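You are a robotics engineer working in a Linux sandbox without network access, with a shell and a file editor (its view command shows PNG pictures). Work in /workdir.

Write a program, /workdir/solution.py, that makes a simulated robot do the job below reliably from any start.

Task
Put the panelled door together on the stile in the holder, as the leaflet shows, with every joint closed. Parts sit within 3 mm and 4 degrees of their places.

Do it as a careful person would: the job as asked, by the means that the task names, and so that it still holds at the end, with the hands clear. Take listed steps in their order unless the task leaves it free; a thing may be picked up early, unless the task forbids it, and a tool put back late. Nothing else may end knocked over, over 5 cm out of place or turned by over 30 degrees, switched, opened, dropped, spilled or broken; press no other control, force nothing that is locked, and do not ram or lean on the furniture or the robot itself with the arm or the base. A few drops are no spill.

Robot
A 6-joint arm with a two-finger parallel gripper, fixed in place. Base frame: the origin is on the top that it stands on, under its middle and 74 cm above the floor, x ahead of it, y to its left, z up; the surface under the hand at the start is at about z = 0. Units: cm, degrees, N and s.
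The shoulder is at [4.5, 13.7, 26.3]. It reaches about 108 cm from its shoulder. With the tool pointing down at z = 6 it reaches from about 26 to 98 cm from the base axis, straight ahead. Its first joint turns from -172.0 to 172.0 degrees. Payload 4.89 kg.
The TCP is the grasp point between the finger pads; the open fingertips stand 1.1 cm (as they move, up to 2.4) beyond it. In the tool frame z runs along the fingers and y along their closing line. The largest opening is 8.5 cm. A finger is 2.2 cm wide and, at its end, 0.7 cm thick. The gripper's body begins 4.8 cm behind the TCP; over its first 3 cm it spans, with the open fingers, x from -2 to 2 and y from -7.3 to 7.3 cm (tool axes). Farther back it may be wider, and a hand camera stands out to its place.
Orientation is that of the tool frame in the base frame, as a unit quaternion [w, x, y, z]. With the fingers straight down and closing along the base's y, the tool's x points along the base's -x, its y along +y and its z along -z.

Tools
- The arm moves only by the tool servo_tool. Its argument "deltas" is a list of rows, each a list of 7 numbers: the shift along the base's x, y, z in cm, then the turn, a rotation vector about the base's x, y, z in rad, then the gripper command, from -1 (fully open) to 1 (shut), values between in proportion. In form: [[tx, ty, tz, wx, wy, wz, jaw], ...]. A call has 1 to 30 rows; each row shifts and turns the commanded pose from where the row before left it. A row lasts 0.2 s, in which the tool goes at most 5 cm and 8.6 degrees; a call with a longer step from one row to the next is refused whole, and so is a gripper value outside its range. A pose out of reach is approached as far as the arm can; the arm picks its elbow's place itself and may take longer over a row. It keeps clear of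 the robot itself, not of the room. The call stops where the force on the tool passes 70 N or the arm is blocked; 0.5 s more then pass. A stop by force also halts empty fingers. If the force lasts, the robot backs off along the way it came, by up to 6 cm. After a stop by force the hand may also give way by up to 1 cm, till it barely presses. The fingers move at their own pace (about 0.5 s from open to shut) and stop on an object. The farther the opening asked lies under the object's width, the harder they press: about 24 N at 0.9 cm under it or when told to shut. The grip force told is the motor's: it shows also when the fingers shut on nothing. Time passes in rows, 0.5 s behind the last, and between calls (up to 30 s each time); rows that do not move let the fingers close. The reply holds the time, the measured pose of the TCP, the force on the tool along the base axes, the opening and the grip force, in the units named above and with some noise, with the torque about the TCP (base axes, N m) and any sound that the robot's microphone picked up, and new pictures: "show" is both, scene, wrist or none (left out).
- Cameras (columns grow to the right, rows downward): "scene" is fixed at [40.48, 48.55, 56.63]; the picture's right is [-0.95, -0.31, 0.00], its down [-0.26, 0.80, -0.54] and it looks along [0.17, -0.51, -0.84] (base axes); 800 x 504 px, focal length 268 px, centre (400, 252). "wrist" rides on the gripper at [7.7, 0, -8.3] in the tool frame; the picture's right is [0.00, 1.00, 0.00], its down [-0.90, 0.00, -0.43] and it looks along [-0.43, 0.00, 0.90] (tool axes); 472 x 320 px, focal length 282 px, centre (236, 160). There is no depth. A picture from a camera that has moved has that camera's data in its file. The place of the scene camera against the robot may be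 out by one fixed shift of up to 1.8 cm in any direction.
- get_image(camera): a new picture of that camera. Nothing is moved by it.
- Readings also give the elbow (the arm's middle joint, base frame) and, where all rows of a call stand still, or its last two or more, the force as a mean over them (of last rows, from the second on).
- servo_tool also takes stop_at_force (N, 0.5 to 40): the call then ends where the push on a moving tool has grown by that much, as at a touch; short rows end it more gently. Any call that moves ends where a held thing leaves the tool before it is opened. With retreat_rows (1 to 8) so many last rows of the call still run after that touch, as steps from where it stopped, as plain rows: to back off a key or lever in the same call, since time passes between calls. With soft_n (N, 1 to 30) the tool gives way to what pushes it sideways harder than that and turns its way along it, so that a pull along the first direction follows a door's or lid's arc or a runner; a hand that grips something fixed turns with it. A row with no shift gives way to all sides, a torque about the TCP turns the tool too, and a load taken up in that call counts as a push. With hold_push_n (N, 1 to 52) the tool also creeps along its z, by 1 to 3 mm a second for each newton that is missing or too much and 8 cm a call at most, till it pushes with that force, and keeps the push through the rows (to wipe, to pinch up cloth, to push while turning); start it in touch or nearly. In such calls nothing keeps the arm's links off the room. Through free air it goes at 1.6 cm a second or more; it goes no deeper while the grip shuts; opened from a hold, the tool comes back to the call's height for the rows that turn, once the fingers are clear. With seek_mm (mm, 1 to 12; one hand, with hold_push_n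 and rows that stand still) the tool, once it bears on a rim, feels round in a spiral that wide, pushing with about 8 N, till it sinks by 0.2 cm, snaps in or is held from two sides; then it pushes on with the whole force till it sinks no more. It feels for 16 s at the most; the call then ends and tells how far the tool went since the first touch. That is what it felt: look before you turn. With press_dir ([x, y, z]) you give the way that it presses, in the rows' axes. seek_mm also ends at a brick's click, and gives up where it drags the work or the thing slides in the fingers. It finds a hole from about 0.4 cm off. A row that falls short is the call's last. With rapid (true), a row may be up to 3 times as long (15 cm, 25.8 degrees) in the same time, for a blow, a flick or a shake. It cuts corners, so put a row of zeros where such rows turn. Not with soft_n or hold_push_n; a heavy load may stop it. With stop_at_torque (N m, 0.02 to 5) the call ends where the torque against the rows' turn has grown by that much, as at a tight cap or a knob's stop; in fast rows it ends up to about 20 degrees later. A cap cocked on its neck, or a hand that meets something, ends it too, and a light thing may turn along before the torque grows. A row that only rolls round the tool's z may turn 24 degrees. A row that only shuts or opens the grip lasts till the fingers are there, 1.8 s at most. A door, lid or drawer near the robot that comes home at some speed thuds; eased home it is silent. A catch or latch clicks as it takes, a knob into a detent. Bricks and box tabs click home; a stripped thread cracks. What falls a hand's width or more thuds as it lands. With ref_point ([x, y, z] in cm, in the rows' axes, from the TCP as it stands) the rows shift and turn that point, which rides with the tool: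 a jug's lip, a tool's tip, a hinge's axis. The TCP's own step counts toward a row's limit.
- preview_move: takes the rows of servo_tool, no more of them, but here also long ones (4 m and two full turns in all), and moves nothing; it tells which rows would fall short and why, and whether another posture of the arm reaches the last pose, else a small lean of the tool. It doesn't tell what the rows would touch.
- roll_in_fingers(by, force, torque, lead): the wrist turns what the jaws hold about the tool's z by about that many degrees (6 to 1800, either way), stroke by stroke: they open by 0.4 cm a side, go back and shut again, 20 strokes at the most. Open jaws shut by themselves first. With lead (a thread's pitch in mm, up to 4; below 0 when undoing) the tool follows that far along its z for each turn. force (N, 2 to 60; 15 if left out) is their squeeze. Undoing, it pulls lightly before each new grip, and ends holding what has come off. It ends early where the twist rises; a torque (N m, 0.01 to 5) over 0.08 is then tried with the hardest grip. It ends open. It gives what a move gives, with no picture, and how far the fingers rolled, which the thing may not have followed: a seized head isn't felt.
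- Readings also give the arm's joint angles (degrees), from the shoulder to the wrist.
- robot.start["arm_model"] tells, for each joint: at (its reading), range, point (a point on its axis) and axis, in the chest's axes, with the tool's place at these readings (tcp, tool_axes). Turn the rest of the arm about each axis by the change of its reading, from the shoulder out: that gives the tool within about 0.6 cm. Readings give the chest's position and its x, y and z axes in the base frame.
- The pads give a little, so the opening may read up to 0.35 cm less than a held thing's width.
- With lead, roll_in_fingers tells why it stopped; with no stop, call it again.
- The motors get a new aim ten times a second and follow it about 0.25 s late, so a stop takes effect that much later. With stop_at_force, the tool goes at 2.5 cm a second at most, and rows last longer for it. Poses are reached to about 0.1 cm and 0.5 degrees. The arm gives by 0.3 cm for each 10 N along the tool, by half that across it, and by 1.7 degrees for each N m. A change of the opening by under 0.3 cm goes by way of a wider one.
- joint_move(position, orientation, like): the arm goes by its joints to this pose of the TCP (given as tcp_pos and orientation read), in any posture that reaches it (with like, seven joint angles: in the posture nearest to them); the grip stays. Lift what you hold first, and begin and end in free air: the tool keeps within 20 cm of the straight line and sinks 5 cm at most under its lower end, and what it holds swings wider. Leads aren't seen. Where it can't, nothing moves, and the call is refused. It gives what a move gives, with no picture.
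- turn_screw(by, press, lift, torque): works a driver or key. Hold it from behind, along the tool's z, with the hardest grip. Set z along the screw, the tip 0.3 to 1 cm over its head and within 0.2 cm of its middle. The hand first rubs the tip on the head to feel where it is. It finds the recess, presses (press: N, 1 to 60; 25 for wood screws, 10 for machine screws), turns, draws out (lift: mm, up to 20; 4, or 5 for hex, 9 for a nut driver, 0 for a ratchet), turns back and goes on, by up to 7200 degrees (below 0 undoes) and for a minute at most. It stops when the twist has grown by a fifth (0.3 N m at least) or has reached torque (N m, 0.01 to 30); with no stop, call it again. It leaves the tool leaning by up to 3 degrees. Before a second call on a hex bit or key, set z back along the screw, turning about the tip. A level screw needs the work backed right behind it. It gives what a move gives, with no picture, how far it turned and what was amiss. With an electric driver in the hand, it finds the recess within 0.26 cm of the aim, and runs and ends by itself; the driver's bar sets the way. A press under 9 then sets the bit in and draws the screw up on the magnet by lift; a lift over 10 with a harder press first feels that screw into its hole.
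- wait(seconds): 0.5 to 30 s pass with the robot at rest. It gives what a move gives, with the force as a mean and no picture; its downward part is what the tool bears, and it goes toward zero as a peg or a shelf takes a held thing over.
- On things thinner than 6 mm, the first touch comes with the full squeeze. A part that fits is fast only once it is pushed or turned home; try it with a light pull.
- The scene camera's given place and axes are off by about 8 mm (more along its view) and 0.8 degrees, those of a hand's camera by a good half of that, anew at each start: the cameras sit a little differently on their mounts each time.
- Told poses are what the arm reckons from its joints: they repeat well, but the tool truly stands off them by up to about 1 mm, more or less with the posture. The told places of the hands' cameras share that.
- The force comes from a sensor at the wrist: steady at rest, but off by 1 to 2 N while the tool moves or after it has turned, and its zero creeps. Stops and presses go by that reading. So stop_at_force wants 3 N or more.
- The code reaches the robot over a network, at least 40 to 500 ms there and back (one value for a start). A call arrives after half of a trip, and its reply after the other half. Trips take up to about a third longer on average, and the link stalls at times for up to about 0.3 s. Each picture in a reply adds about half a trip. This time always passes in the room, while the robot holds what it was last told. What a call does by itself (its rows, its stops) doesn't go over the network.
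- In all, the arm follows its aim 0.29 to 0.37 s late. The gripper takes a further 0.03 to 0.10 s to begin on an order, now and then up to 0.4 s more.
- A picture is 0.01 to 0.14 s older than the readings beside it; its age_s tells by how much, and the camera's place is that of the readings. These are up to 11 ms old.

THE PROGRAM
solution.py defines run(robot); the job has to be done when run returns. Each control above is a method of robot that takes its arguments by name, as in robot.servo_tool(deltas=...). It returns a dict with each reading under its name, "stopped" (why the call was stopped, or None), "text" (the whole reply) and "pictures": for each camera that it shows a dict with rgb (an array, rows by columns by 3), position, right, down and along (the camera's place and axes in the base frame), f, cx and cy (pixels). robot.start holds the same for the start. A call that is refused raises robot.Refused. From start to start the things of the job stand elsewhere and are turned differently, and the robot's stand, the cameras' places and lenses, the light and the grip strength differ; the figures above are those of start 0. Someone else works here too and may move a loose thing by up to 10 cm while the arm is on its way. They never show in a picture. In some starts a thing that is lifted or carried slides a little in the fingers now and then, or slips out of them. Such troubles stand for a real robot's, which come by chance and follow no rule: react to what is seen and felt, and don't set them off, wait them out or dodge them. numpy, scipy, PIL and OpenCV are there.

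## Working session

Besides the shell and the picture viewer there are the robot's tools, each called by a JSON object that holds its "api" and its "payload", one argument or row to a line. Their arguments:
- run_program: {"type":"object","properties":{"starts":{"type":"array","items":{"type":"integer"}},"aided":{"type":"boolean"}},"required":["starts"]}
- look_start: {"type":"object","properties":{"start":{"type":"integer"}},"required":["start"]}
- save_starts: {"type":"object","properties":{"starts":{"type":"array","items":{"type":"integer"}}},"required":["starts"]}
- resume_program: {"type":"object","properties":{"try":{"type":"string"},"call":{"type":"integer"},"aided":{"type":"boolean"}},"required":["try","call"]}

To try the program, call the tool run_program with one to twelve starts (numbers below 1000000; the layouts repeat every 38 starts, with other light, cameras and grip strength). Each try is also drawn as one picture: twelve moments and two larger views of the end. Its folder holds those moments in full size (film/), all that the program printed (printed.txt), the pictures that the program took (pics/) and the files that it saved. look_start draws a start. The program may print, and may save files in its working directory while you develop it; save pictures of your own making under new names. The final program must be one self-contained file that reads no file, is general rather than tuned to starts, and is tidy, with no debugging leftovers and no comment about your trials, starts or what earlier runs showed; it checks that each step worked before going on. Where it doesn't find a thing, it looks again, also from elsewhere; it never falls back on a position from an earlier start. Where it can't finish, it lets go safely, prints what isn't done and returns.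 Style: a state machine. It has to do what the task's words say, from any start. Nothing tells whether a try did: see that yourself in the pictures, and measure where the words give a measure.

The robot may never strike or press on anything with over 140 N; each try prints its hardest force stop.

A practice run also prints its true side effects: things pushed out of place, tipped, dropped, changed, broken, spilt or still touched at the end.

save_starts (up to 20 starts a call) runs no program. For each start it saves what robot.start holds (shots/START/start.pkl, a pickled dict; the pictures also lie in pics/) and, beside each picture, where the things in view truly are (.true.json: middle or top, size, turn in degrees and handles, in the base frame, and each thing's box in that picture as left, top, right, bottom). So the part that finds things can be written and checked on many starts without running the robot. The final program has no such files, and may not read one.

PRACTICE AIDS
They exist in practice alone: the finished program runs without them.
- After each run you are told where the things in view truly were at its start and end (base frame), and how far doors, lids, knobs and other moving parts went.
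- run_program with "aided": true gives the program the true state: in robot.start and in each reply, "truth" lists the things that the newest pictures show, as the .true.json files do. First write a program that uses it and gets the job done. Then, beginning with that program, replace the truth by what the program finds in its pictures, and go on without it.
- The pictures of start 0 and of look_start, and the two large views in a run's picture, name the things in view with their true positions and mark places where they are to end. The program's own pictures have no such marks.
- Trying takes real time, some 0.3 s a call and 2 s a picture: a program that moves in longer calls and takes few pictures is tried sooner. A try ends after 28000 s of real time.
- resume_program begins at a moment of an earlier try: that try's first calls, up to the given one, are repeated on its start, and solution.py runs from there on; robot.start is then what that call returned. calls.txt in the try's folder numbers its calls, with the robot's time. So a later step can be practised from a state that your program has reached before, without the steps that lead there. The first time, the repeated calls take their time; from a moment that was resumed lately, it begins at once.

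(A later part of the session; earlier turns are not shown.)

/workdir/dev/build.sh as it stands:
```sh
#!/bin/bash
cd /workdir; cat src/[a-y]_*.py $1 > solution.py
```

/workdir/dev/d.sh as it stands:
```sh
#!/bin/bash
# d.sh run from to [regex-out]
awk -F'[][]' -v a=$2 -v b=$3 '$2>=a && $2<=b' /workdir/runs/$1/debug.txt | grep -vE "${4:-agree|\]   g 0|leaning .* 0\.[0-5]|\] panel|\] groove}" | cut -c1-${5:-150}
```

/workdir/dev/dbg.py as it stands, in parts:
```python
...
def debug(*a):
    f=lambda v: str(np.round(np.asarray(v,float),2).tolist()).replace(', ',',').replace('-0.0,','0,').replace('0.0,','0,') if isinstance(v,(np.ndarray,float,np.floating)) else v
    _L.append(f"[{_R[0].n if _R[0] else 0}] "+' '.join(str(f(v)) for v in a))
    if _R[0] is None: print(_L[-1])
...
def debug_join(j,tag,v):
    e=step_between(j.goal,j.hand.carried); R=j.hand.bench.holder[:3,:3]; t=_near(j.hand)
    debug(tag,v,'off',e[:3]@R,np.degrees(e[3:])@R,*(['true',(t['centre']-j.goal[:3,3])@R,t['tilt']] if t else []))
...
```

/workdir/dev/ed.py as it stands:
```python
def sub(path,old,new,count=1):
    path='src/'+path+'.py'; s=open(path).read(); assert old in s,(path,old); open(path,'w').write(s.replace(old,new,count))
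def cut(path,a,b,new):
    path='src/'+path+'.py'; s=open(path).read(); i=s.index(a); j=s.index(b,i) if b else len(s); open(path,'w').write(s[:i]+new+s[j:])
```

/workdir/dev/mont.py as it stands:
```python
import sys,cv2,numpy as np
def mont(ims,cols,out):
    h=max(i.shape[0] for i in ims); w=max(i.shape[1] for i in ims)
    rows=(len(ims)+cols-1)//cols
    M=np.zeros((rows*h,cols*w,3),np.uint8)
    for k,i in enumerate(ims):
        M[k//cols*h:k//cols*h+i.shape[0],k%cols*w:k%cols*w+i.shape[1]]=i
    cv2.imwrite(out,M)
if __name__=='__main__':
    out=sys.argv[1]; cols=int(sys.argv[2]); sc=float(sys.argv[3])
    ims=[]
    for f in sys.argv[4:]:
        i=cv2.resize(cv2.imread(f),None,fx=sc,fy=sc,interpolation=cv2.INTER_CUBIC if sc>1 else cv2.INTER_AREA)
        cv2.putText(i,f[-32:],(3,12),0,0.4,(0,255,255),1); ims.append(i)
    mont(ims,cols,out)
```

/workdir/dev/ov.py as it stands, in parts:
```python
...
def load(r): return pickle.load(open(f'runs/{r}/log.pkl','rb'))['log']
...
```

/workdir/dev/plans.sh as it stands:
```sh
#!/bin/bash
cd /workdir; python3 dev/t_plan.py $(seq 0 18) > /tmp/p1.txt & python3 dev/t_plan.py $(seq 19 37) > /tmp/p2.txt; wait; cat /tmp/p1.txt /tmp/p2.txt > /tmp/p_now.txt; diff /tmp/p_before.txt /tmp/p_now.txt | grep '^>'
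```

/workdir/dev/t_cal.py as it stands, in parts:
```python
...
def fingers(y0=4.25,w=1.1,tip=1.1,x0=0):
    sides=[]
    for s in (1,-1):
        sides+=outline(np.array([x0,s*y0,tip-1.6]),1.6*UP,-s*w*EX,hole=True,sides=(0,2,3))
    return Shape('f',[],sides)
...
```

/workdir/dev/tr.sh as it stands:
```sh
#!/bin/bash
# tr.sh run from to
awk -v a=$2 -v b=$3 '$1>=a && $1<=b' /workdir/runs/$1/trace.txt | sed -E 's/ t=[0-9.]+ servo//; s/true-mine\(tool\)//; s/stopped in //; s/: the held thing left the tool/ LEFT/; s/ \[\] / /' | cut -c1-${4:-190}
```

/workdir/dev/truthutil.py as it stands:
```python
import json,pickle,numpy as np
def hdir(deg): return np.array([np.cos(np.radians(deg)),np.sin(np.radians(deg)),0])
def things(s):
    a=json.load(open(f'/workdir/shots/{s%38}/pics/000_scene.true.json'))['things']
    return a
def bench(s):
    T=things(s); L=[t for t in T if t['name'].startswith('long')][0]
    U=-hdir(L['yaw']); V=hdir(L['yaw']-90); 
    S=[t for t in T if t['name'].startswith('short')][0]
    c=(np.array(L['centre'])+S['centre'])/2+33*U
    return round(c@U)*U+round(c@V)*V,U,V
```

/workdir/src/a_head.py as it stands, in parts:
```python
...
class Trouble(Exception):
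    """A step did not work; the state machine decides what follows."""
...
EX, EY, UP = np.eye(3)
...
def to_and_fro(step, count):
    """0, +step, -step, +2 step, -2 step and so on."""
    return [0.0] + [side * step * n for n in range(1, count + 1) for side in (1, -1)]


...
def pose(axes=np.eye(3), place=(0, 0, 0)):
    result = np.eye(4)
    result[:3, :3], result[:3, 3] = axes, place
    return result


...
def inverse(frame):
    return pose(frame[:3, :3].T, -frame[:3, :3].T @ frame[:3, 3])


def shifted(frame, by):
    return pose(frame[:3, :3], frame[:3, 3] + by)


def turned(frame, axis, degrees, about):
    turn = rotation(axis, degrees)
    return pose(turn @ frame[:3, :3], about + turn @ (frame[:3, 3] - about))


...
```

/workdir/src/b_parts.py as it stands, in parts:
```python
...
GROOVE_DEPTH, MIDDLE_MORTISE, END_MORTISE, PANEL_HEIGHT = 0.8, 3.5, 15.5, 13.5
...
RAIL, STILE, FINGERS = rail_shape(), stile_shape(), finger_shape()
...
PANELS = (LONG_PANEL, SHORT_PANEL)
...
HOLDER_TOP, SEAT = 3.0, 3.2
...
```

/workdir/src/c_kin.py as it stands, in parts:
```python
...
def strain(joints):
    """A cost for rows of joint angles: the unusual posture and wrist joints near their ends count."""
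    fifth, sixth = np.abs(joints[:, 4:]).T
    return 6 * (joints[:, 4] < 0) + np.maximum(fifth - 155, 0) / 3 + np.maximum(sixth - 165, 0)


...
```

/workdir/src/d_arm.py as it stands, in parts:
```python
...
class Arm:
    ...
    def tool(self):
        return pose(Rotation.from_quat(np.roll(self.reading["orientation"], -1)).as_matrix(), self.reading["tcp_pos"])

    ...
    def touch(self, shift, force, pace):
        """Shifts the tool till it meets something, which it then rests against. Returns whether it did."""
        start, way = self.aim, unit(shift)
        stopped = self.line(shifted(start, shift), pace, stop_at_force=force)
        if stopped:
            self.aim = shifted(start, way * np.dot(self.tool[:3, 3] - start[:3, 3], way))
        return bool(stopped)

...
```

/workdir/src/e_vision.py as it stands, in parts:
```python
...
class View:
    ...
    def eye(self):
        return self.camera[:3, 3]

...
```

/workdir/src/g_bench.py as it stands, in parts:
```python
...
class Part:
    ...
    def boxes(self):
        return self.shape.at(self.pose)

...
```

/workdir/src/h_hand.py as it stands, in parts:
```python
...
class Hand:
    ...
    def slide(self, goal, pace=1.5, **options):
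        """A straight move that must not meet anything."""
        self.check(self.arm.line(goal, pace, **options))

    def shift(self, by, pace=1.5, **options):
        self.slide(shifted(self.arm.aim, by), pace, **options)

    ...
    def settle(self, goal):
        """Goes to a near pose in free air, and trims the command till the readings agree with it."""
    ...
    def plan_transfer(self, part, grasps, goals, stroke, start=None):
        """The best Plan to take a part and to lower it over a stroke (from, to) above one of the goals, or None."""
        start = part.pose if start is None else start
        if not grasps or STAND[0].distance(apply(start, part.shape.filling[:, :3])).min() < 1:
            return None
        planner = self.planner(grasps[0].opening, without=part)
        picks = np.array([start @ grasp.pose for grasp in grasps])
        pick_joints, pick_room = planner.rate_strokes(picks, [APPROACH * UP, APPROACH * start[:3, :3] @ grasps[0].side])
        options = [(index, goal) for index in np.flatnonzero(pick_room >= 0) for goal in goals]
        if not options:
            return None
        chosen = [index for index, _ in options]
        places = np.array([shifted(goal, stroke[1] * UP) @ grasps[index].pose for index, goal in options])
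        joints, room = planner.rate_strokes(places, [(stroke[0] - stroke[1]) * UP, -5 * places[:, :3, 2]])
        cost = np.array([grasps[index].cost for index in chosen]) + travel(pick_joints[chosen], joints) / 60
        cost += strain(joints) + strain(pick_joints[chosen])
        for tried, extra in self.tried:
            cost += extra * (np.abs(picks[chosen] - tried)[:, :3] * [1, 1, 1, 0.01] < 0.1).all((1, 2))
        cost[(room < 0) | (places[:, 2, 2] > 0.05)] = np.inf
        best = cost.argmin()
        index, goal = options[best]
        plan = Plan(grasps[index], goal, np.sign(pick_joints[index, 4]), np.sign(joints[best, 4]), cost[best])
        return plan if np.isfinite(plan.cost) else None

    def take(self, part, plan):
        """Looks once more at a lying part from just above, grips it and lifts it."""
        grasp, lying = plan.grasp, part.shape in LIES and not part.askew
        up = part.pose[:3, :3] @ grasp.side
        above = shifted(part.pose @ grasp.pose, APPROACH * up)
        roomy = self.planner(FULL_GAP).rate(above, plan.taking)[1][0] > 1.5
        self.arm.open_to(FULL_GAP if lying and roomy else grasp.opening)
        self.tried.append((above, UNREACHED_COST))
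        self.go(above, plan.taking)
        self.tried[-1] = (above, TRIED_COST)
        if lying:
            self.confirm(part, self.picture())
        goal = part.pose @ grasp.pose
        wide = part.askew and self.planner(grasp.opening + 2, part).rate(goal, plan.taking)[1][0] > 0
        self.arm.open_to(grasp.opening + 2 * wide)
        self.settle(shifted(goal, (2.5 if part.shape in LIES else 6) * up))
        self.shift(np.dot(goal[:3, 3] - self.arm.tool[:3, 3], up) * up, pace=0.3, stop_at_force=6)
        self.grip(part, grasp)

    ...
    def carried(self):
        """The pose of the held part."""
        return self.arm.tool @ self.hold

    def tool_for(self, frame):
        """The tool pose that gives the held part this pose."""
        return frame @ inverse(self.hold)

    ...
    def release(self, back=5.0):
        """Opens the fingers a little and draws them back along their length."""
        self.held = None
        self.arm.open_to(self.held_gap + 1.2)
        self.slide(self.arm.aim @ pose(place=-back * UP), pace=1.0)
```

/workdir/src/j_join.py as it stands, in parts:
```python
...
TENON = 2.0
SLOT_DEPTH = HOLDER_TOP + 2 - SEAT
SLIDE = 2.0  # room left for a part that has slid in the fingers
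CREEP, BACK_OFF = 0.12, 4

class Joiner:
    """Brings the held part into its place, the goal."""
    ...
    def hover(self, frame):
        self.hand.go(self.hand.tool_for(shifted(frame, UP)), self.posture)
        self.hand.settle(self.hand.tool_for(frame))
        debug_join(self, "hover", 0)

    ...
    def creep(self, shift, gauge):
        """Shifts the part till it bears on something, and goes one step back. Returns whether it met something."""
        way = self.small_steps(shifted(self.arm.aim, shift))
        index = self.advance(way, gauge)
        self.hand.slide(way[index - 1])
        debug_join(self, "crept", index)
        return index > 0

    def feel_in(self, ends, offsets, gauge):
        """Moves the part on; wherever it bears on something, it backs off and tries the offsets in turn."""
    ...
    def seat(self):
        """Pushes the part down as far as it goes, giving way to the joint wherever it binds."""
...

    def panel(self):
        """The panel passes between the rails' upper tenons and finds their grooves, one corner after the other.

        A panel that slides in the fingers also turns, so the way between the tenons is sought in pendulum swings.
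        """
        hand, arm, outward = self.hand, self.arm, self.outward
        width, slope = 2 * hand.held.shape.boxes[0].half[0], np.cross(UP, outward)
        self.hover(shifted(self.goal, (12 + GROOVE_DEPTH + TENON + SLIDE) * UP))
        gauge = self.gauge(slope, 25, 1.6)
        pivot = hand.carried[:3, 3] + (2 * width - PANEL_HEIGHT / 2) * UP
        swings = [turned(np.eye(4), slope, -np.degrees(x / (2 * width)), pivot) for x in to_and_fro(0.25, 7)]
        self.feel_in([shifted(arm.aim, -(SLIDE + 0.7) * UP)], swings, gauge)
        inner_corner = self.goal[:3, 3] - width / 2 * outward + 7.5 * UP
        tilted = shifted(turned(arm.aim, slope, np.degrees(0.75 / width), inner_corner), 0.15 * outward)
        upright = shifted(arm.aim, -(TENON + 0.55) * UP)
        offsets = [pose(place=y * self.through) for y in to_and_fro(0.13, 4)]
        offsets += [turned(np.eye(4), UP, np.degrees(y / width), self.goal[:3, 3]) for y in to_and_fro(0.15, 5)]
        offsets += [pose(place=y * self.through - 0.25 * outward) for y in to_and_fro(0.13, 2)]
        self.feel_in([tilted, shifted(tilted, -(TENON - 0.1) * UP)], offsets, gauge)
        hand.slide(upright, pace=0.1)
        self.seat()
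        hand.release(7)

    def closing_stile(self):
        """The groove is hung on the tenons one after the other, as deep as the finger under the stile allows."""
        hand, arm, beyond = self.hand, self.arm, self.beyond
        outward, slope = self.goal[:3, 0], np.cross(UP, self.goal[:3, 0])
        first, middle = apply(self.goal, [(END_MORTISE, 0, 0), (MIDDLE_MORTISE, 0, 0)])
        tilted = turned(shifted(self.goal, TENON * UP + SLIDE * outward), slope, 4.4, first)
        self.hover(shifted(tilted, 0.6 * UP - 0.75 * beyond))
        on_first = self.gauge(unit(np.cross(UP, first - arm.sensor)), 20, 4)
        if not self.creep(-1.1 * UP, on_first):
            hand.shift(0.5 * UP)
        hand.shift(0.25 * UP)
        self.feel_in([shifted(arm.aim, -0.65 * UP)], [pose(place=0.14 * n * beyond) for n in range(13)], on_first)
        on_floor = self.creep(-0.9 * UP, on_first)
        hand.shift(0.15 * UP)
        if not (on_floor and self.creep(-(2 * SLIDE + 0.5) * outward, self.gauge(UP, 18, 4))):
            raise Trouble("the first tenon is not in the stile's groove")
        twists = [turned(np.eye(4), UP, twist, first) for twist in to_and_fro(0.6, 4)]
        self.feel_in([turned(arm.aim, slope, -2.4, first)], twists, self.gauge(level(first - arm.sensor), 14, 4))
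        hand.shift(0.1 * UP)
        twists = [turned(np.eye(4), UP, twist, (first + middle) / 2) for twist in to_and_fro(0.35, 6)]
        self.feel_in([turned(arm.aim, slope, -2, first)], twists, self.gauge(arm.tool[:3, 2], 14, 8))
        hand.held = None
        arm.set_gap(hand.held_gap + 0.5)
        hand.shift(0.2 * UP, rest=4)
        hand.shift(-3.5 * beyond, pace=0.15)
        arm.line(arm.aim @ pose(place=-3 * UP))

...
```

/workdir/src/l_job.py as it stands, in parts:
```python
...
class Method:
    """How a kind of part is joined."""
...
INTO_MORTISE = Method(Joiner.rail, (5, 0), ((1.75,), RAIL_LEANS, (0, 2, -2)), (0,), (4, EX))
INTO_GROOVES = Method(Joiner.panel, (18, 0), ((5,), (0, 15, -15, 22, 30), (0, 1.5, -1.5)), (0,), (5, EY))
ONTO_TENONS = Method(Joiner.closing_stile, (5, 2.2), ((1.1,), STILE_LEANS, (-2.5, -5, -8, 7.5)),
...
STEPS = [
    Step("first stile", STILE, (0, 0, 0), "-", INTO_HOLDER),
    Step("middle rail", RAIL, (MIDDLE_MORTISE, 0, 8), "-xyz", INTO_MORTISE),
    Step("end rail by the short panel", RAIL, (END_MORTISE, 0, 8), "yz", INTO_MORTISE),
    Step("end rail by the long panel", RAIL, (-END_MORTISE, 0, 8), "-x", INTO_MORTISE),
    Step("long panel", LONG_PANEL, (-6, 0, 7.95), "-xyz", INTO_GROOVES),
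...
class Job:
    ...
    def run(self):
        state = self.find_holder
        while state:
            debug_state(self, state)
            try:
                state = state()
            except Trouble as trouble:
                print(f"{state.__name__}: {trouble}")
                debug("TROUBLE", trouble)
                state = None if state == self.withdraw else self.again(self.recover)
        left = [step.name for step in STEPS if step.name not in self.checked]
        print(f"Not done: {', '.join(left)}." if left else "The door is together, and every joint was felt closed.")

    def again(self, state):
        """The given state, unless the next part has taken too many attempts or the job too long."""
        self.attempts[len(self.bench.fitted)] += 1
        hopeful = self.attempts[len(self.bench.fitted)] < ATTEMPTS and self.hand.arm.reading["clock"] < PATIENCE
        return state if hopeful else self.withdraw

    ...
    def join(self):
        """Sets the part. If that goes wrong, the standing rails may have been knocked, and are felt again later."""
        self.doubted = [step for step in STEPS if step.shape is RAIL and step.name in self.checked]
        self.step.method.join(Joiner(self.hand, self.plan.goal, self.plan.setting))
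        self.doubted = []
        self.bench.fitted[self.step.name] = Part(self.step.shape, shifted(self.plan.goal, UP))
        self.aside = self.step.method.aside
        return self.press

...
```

```bash
cd /workdir && dev/d.sh 067_start125 280 975 '\]   g 0|groove \[|mortise|leaning|\] panel|== (recover|survey|choose)|parts' 130; python3 - <<'E'
exec(open('dev/ov.py').read())
last=None; ims=[]
for e in load('067_start125'):
    for t in e['truth']:
        if 'long' in t['name']:
            c=(t['centre'],t['yaw'],t['tilt'])
            if c!=last: print(e['n'],e['cam'],c)
            last=c
E
```

```text
[284] == take long panel 1.27 1.0 1.0 [0,0,-1.0]
[292] gripped 1.39
[294] == join long panel
[295] EVENT ['heard: thud', 'stopped in row 19: the held thing left the tool']
[295] TROUBLE the long panel slipped out of the fingers
[324] fallen long panel 4 0.72 [28.57,34.49,6.12] [0.01,0.46,0.89]
[324] == rearrange long panel
[332] TROUBLE stopped in row 17: the force on the tool changed by as much as was asked; the commanded pose now lies on the row's l
[361] fallen long panel 4 0.73 [28.6,34.42,5.99] [0,0.45,-0.89]
[361] == rearrange long panel
[395] fallen long panel 4 0.7 [28.63,34.55,6.11] [0.02,0.46,0.89]
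[395] == rearrange long panel
[403] TROUBLE stopped in row 16: the force on the tool changed by as much as was asked; the commanded pose now lies on the row's l
[432] fallen long panel 4 0.69 [28.55,34.55,6.09] [0.02,0.46,0.89]
[432] == rearrange long panel
[440] TROUBLE stopped in row 17: the force on the tool changed by as much as was asked; the commanded pose now lies on the row's l
[469] fallen long panel 4 0.72 [28.6,34.4,6.03] [0,0.46,-0.89]
[469] == rearrange long panel
[477] TROUBLE stopped in row 16: the force on the tool changed by as much as was asked; the commanded pose now lies on the row's l
[506] fallen long panel 4 0.71 [28.63,34.41,6.04] [0.01,0.46,0.89]
[506] == rearrange long panel
[514] TROUBLE stopped in row 17: the force on the tool changed by as much as was asked; the commanded pose now lies on the row's l
[543] fallen long panel 4 0.72 [28.59,34.38,6.17] [0.01,0.45,-0.89]
[543] == rearrange long panel
[576] fallen long panel 4 0.66 [29.31,34.28,5.64] [0.01,0.57,0.82]
[576] == rearrange long panel
[584] TROUBLE stopped in row 20: the force on the tool changed by as much as was asked; the commanded pose now lies on the row's l
[613] fallen long panel 4 0.72 [29.29,34.22,5.62] [-0.01,0.58,-0.82]
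[613] == rearrange long panel
[623] gripped 1.39
[626] EVENT ['stopped in row 13: the held thing left the tool']
[626] TROUBLE the long panel slipped out of the fingers
[654] fallen long panel 4 1.0 [42.93,36.55,0.57] [0.01,1.0,-0.0]
[654] == press end rail by the long panel
[660] press 0 0.02 0.0
[661] == accept end rail by the long panel
[661] == press end rail by the short panel
[666] press 0 -0.01 0.0
[667] == accept end rail by the short panel
[667] == press middle rail
[672] press 0 -0.01 0.0
[673] == accept middle rail
[682] == scoop long panel
[682] backstop [36.02,36.94,0.65] 6.99
[688] EVENT ['stopped in row 4: the held thing left the tool']
[715] fallen long panel 4 0.97 [36.8,36.87,0.47] [-0.01,1.0,-0.01]
[723] == scoop long panel
[723] backstop [36.02,36.94,0.65] 0.86
[736] gripped 1.39
[738] == join long panel
[742] hover 0 off [0.03,0.01,16.84] [0.41,0.22,-0.01] true [-0.04,-0.2,14.4] 3
[757]   g 1 14 2.0 0.1 [0.05,0.03,15.27] [0.24,0.06,0.07]
[763]   g 1 4 2.6 -0.1 [0.2,-0.02,15.28] [0.41,-0.1,0.07]
[768]   g 1 3 1.5 0.0 [-0.16,0.06,15.3] [0.49,0.14,-0.01]
[773]   g 1 3 2.6 -0.2 [0.46,0.03,15.35] [0,-0.51,0.07]
[778]   g 1 3 2.8 0.1 [-0.32,-0.02,15.35] [0.08,0.87,-0.01]
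[785]   g 1 5 1.1 -0.0 [0.61,0.05,15.08] [0.33,-1.32,-0.01]
[790]   g 1 3 2.2 0.2 [-0.55,0.04,15.37] [0.24,1.03,-0.01]
[798]   g 1 6 2.7 0.1 [0.86,0.03,15.03] [0.24,-1.88,-0.09]
[804]   g 1 4 1.2 0.1 [-0.78,0.03,15.17] [0.24,1.84,0.07]
[812]   g 1 6 2.2 -0.0 [1.05,-0.02,14.98] [0.08,-2.37,-0.01]
[819]   g 1 5 2.7 0.1 [-1.08,0.02,15.08] [0.24,2.65,0.07]
[827]   g 1 6 2.7 0.2 [1.31,0.03,14.98] [0.16,-2.78,-0.01]
[833]   g 1 4 1.0 0.0 [-1.23,0.01,15.1] [0.08,2.65,0.07]
[840]   g 1 5 1.5 -0.0 [1.47,0.05,14.95] [0.16,-3.1,-0.01]
[855]   g 1 13 1.2 0.8 [-1.51,0.04,14.04] [0.16,2.9,-0.01]
[861] felt in 1 off [-1.3,0.04,13.96] [0.16,2.41,-0.01] true [-0.34,-0.1,11.3] 13
[866]   g 1 4 1.1 1.0 [-1.1,-0.04,13.89] [0.32,3.87,-0.09]
[874]   g 1 6 1.2 0.6 [-1.02,0.15,13.77] [0.08,4.44,-0.17]
[885]   g 1 9 1.2 0.8 [-0.91,-0.1,13.6] [0,4.84,-0.33]
[893]   g 1 6 1.4 0.7 [-0.92,0,13.37] [0,5.0,-0.33]
[901]   g 1 6 1.1 0.1 [-0.91,-0.27,13.35] [0,5.17,-0.33]
[909]   g 1 6 1.2 0.2 [-0.89,0.12,13.3] [0.08,5.25,-0.41]
[917]   g 1 6 1.2 0.2 [-0.89,-0.36,13.27] [0.08,5.25,-0.33]
[925]   g 1 6 1.3 0.1 [-0.91,0.27,13.27] [0,5.33,-0.33]
[933]   g 1 6 1.3 0.1 [-0.91,-0.48,13.22] [0.08,4.92,-0.33]
[941]   g 1 6 1.2 0.1 [-0.94,0.43,13.25] [0,5.17,-0.41]
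[963] felt in 8 off [-0.85,-0.62,11.47] [0,5.33,-0.41] true [1.27,-0.69,8.8] 25
[970] seat 2 off [-1.23,0.07,4.79] [0,2.57,-0.25] true [-0.54,-0.2,2.0] 9
2 scene ([29.5, 14.0, 8.6], -90.0, 0)
301 wrist ([28.5, 34.4, 6.1], -91.0, 27)
553 wrist ([29.2, 34.2, 5.7], -90.0, 34)
590 wrist ([29.3, 34.2, 5.7], -90.0, 34)
631 wrist ([42.8, 36.6, 0.7], -94.0, 90)
692 wrist ([36.7, 37.0, 0.7], -91.0, 90)
```

View /workdir/runs/067_start125/film.png

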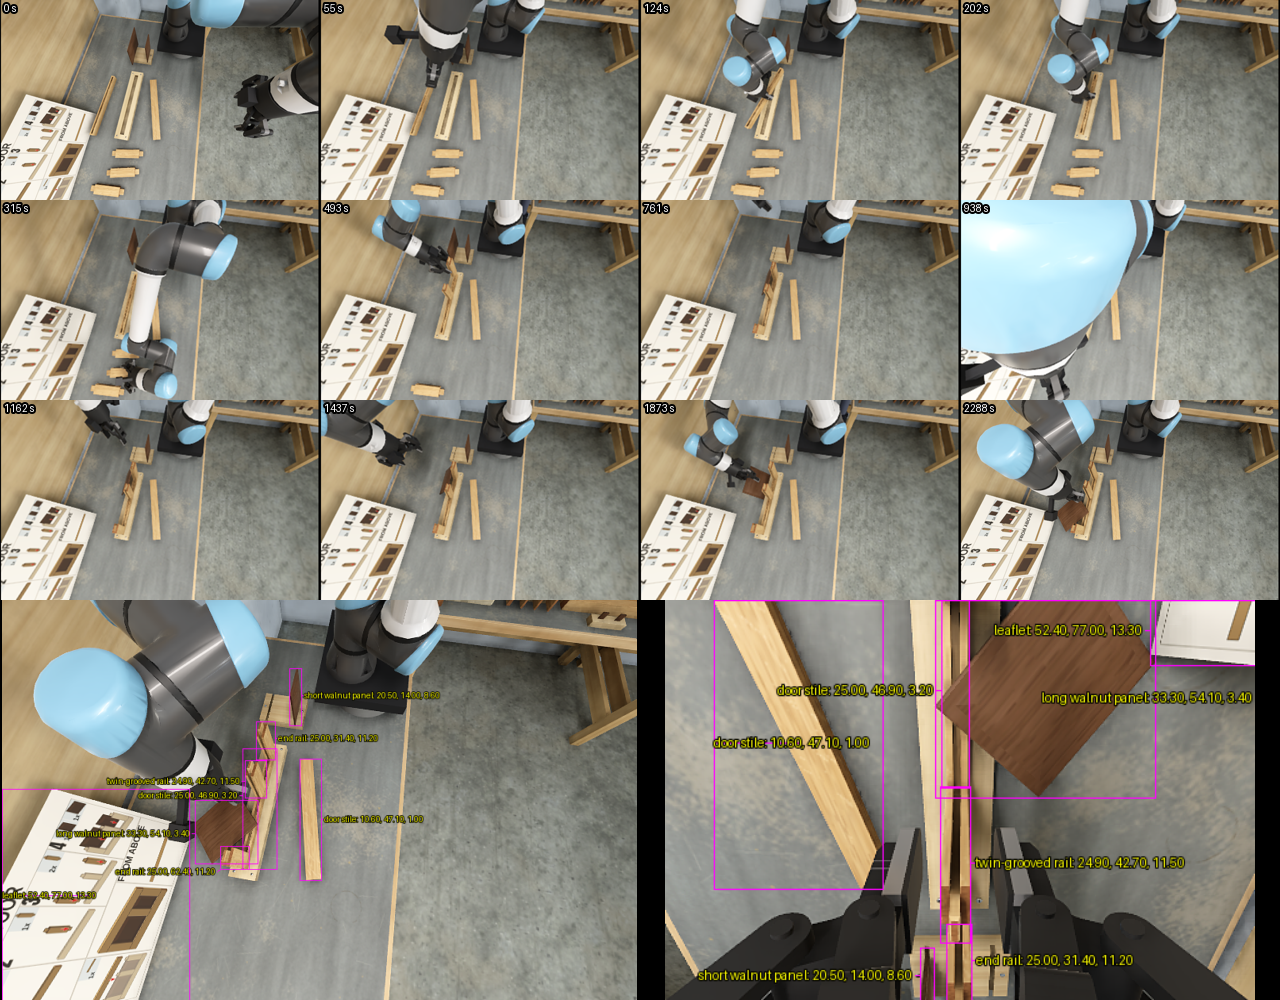

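```bash
cd /workdir && for r in "331 333" "403 403" "440 440" "620 626" "729 742"; do dev/tr.sh 067_start125 $r 170; done
```

```text
331 2 p=[23.4,39.38,16.27] F=[0.4,1.2,2.0] M=[-0.17,0.17,-0.1] g=4.99/0.0  
332 20 [6] p=[25.41,39.35,12.55] F=[-0.4,0.0,1.2] M=[-0.09,0.0,0.0] g=4.99/0.0 ['row 17: force'] 
333 4 p=[25.41,39.35,12.56] F=[0.0,0.7,0.2] M=[-0.09,0.0,-0.03] g=6.0/0.1  
403 20 [6] p=[25.28,39.33,12.46] F=[0.2,0.6,0.5] M=[-0.11,0.06,-0.02] g=4.97/0.1 ['row 16: force'] 
440 20 [6] p=[25.33,39.35,12.41] F=[-0.4,1.2,0.3] M=[-0.18,-0.08,-0.08] g=4.97/0.1 ['row 17: force'] 
620 2 p=[22.77,36.85,14.92] F=[-0.2,0.2,-2.5] M=[-0.03,-0.25,-0.02] g=4.99/0.0  
621 21 [6] p=[26.36,36.87,10.12] F=[-0.1,0.0,0.4] M=[0.0,0.0,0.0] g=4.99/0.1  
622 4 p=[26.36,36.88,10.1] F=[-0.7,-0.2,0.0] M=[0.03,-0.02,0.0] g=1.51/0.4  
623 4 p=[26.36,36.88,10.09] F=[-0.1,-0.1,0.7] M=[0.05,0.01,0.02] g=1.39/35.3  
624 5 p=[26.3,36.86,12.11] F=[0.7,-0.3,-2.2] M=[0.09,0.09,0.01] g=1.39/34.7  =[-0.0,-0.11,-0.01] y-90.0 t34 z[1.7,13.7]
625 4 p=[26.27,36.84,17.57] F=[0.5,-0.2,-2.2] M=[0.07,0.11,0.01] g=1.39/34.2  =[0.03,-0.07,-0.02] y-90.0 t34 z[7.2,19.2]
626 21 p=[39.29,31.93,18.71] F=[1.1,-1.2,1.4] M=[0.15,0.19,0.07] g=0.0/25.9 ['row 13 LEFT'] =[-2.23,-14.18,0.67] y90.0 t180 z[3.2,19.2]
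729 30 [3] p=[44.8,36.79,3.35] F=[-0.7,-0.9,1.4] M=[0.11,0.0,-0.05] g=5.52/0.1 ['row 23: force'] 
730 1 p=[44.81,36.79,3.35] F=[-0.8,-0.6,1.5] M=[0.08,-0.02,-0.03] g=5.52/0.0  
731 30 [12] p=[40.49,36.81,3.38] F=[5.1,0.8,-0.8] M=[0.02,-0.07,0.05] g=5.59/2.7  
732 5 [12] p=[39.73,36.83,3.4] F=[5.3,-0.2,-0.8] M=[0.0,-0.06,0.03] g=5.59/2.9  
733 30 p=[36.04,36.81,8.42] F=[1.2,0.1,-0.9] M=[0.0,0.05,0.01] g=5.52/1.0  
734 11 p=[34.2,36.79,9.5] F=[1.1,-0.2,-0.4] M=[0.0,0.07,-0.03] g=5.52/0.5  
735 4 p=[34.21,36.76,9.61] F=[0.6,-0.3,-0.7] M=[0.01,-0.01,-0.02] g=1.56/0.7  
736 4 p=[34.22,36.77,9.61] F=[0.2,-0.1,-0.6] M=[0.01,0.03,0.0] g=1.39/34.4  
737 5 p=[34.19,36.8,11.49] F=[0.2,0.0,-0.9] M=[0.01,-0.02,-0.01] g=1.44/34.7  =[-0.14,0.3,1.43] y-90.0 t25 z[0.1,12.9]
738 4 p=[34.19,36.79,17.09] F=[-0.5,-0.4,-2.7] M=[0.04,-0.07,-0.04] g=1.44/35.1  =[-0.11,0.19,1.39] y-90.0 t26 z[5.8,18.5]
739 16 p=[25.13,52.88,33.04] F=[-0.2,1.0,-1.5] M=[-0.09,-0.04,-0.03] g=1.25/34.8  =[-0.13,0.25,2.4] y-90.0 t4 z[19.6,33.3]
740 2 p=[25.21,52.87,32.07] F=[-0.1,0.2,-1.5] M=[0.01,0.0,-0.03] g=1.25/35.2  =[-0.07,0.28,2.43] y-90.0 t4 z[18.7,32.3]
741 2 p=[25.22,52.96,31.95] F=[0.0,0.2,-1.5] M=[0.02,0.0,-0.04] g=1.25/34.7  =[-0.06,0.27,2.41] y-90.0 t4 z[18.6,32.2]
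742 2 p=[25.22,52.98,32.08] F=[-0.2,0.6,-2.0] M=[-0.04,-0.01,-0.05] g=1.25/35.1  =[-0.06,0.23,2.44] y-90.0 t3 z[18.7,32.3]
```

```bash
cd /workdir && python3 - <<'E'
exec(open('dev/ed.py').read())
cut('j_join','    def panel(self):','    def closing_stile(self):','''    def feel_hold(self, width, slope, gauge):
        """A panel may have slid and turned in the fingers. How it hangs is felt by lowering each corner onto a tenon."""
        hand, lows = self.hand, []
        for aside in (2.5, -5):
            hand.shift(aside * self.outward, pace=1.0)
            met = self.creep(-(hand.carried[2, 3] - self.goal[2, 3] - ON_TENONS + 1.2) * UP, gauge)
            lows.append(hand.carried[2, 3] - self.goal[2, 3] - ON_TENONS)
            if not met or np.ptp(lows) > 1.2:
                raise Trouble(f"the {hand.held.shape.name} does not meet the rails")
            hand.shift(1.5 * UP)
        tilt = np.degrees((lows[0] - lows[1]) / (width - 2.4)) * (np.ptp(lows) > 0.2)
        hanging = turned(hand.carried, slope, tilt, self.arm.tool[:3, 3])
        hand.hold = inverse(self.arm.tool) @ shifted(hanging, (hand.carried[2, 3] - np.mean(lows) - hanging[2, 3]) * UP)
        debug("hangs", np.array(lows), tilt)

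    def panel(self):
        """The panel passes between the rails' upper tenons and finds their grooves, one corner after the other."""
        hand, arm, outward = self.hand, self.arm, self.outward
        width, slope = 2 * hand.held.shape.boxes[0].half[0], np.cross(UP, outward)
        gauge = self.gauge(slope, 25, 1.6)
        self.hover(shifted(self.goal, (ON_TENONS + SLIDE + 1) * UP))
        self.feel_hold(width, slope, gauge)
        hand.settle(hand.tool_for(shifted(self.goal, (ON_TENONS + 0.6) * UP)))
        debug_join(self, "levelled", 0)
        self.feel_in([shifted(arm.aim, -1.1 * UP)], [pose(place=x * outward) for x in to_and_fro(0.25, 5)], gauge)
        inner_corner = self.goal[:3, 3] - width / 2 * outward + 7.5 * UP
        tilted = shifted(turned(arm.aim, slope, np.degrees(0.75 / width), inner_corner), 0.15 * outward)
        straight = shifted(arm.aim, -(TENON + 0.75) * UP)
        offsets = [pose(place=y * self.through) for y in to_and_fro(0.13, 4)]
        offsets += [turned(np.eye(4), UP, np.degrees(y / width), self.goal[:3, 3]) for y in to_and_fro(0.15, 5)]
        offsets += [pose(place=y * self.through - 0.25 * outward) for y in to_and_fro(0.13, 2)]
        self.feel_in([tilted, shifted(tilted, -(TENON + 0.1) * UP)], offsets, gauge)
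        hand.slide(straight, pace=0.1)
        self.seat()
        if hand.carried[2, 3] > self.goal[2, 3] + 3:
            raise Trouble(f"the {hand.held.shape.name} does not slide down its grooves")
        hand.release(7)

''')
sub('j_join','''SLOT_DEPTH = HOLDER_TOP + 2 - SEAT
''','''SLOT_DEPTH = HOLDER_TOP + 2 - SEAT
ON_TENONS = 12 + GROOVE_DEPTH + TENON  # how far above its place a panel would stand on the rails
''')
sub('l_job','INTO_GROOVES = Method(Joiner.panel, (18, 0)','INTO_GROOVES = Method(Joiner.panel, (19, 0)')
sub('l_job','''        """Sets the part. If that goes wrong, the standing rails may have been knocked, and are felt again later."""
        self.doubted = [step for step in STEPS if step.shape is RAIL and step.name in self.checked]
''','')
sub('l_job','''        self.doubted = []
        self.bench.fitted''','''        self.bench.fitted''')
sub('l_job','''                state = None if state == self.withdraw''','''                if state in (self.join, self.press):  # the standing rails may have been knocked
                    self.doubted = [step for step in STEPS if step.shape is RAIL and step.name in self.checked]
                state = None if state == self.withdraw''')
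sub('h_hand','''        self.shift(np.dot(goal[:3, 3] - self.arm.tool[:3, 3], up) * up, pace=0.3, stop_at_force=6)
''','''        touched = self.touch(np.dot(goal[:3, 3] - self.arm.tool[:3, 3], up) * up, 6, pace=0.3)
        if touched and np.dot(self.arm.tool[:3, 3] - goal[:3, 3], up) > (1.4 if part.shape in PANELS else 0.2):
            raise Trouble(f"the fingers do not get round the {part.shape.name}")
''')
sub('h_hand','''        cost += strain(joints) + strain(pick_joints[chosen])
''','''        cost += strain(joints) + strain(pick_joints[chosen]) + 10 * part.askew * np.maximum(1 - pick_room[chosen], 0)
''')
E
cat dev/ed.py; dev/plans.sh > /dev/null; diff /tmp/p_before.txt /tmp/p_now.txt | grep '^[<>]' | sort -k2,2n -s; grep -h -A3 "felt in.*,11\.[0-9]*\]" runs/06[1467]*/debug.txt | grep seat | sed -E 's/.*off \[[^,]*,[^,]*,([^]]*)\].*true \[[^,]*,[^,]*,([^]]*)\].*/\1\/\2/' | sort -n | tr '\n' ' '
```

```text
def sub(path,old,new,count=1):
    path='src/'+path+'.py'; s=open(path).read(); assert old in s,(path,old); open(path,'w').write(s.replace(old,new,count))
def cut(path,a,b,new):
    path='src/'+path+'.py'; s=open(path).read(); i=s.index(a); j=s.index(b,i) if b else len(s); open(path,'w').write(s[:i]+new+s[j:])
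-0.04/0.18 -0.03/0.12 -0.02/0.11 -0.02/0.13 -0.01/0.11 -0.01/0.11 -0.01/0.18 0.0/0.1 0.0/0.11 0.0/0.11 0.0/0.13 0.01/0.08 0.01/0.11 0.01/0.11 0.01/0.13 0.01/0.14 0.01/0.15 0.01/0.17 0.02/0.09 0.02/0.09 0.02/0.11 0.02/0.11 0.02/0.12 0.02/0.13 0.03/0.11 0.03/0.11 0.03/0.11 0.04/0.08 0.04/0.09 0.04/0.15 0.05/0.13 0.06/0.09 0.06/0.1 0.06/0.15 0.08/0.09 0.09/0.08 0.09/0.09 0.09/0.09 0.09/0.11 0.09/0.11 0.09/0.15 0.1/0.15 0.11/0.13 0.11/0.15 0.12/0.11 0.12/0.15 0.12/0.17 0.13/0.09 0.13/0.11 0.13/0.14 0.14/0.11 0.14/0.11 0.14/0.12 0.14/0.15 0.15/0.11 0.16/0.16 0.17/0.12 0.18/0.13 0.19/0.13 0.19/0.22 0.21/0.22 0.26/0.27 0.33/0.09 0.36/0.15 0.38/0.2 0.38/0.2 0.44/0.11 0.48/0.19 0.55/0.13 0.63/0.11 0.64/0.11 0.72/0.12 0.72/0.12 0.73/0.22 0.76/0.08 0.79/0.21 0.85/0.19 1.11/0.15 2.38/0.34 4.79/2.0 8.35/3.52 
```

```bash
cd /workdir && ls && cat dev/b.sh && cat dev/final.sh && dev/b.sh && wc solution.py && python -c "import ast;ast.parse(open('solution.py').read())" && tail -30 solution.py
```

```text
dev
pics
runs
shots
solution.py
src
src_bak_021
src_bak_031
src_bak_038
src_bak_040
src_bak_043
src_bak_053
src_bak_061
src_bak_064
src_bak_066
src_bak_067
start0
view
#!/bin/bash
/workdir/dev/build.sh "dev/rec.py dev/dbg.py ${1:-dev/x_run.py}"; cd /workdir; python3 -c "import solution"
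#!/bin/bash
# the clean build
cd /workdir; cat src/[a-y]_*.py | grep -vE '^\s*debug(_[a-z]+)?\(' | python3 -c "import sys; print(sys.stdin.read().rstrip())" > solution.py
python3 -c "import solution"; grep -n debug solution.py; wc -l solution.py
  2397  14687 124831 solution.py
def debug_state(job,state):
    if _R[0].last['clock']-_R[0].start['clock']>_LIMIT: raise _Over()
    if not job.hand.held: _SNAP[_R[0].n]=_snap(job)
    _R[0].job=job; _R[0].tag=state.__name__+' '+(job.step.name if job.step else ''); 
    debug('==',_R[0].tag,*([job.plan.cost,job.plan.taking,job.plan.setting,(job.plan.goal@job.plan.grasp.pose)[:3,2]@job.bench.holder[:3,:3]] if state.__name__=='take' else []))
def debug_where(name):
    debug('  truth',*[(t['name'][:5],t['centre'],t['yaw'],t['tilt']) for t in _R[0].truth or [] if name in t['name'] and t['centre'][2]<10])
def _finish(robot):
    robot.save(); _pk.dump(_SNAP,open('snap.pkl','wb')); open('debug.txt','w').write('\n'.join(_L)+'\n')

_RESUME=None; _AT='choose'
def _begin(robot):
    robot=_R[0]=_Rec(robot); job=Job(robot); robot.job=job
    if _RESUME:
        import base64; _restore(job,_pk.loads(base64.b64decode(_RESUME))); job.find_holder=getattr(job,_AT)
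    return robot,job

def debug_gauge(j,i,f,t):
    R=j.hand.bench.holder[:3,:3]; e=step_between(j.goal,j.hand.carried)
    debug('  g',int(f>1 or abs(t)>1),i,round(f,1),round(t,1),e[:3]@R,np.degrees(e[3:])@R)
_POSES=False; _LIMIT=2100
def debug_pose(j,tag):
    if not _POSES: return
    T=_R[0].get_image(camera='scene')['truth']; D=j.hand.bench.door
    debug('  ',tag,*[f"{t['name'][:2]}{apply(inverse(D),t['centre']).round(2).tolist()}t{t['tilt']}".replace(', ',',') for t in T if t['centre'][2]>9 and t['name'][:2] in('do','en','tw')])
def run(robot):
    robot,job=_begin(robot)
    try: job.run()
    except _Over: print('practice time limit')
    finally: _finish(robot)
```

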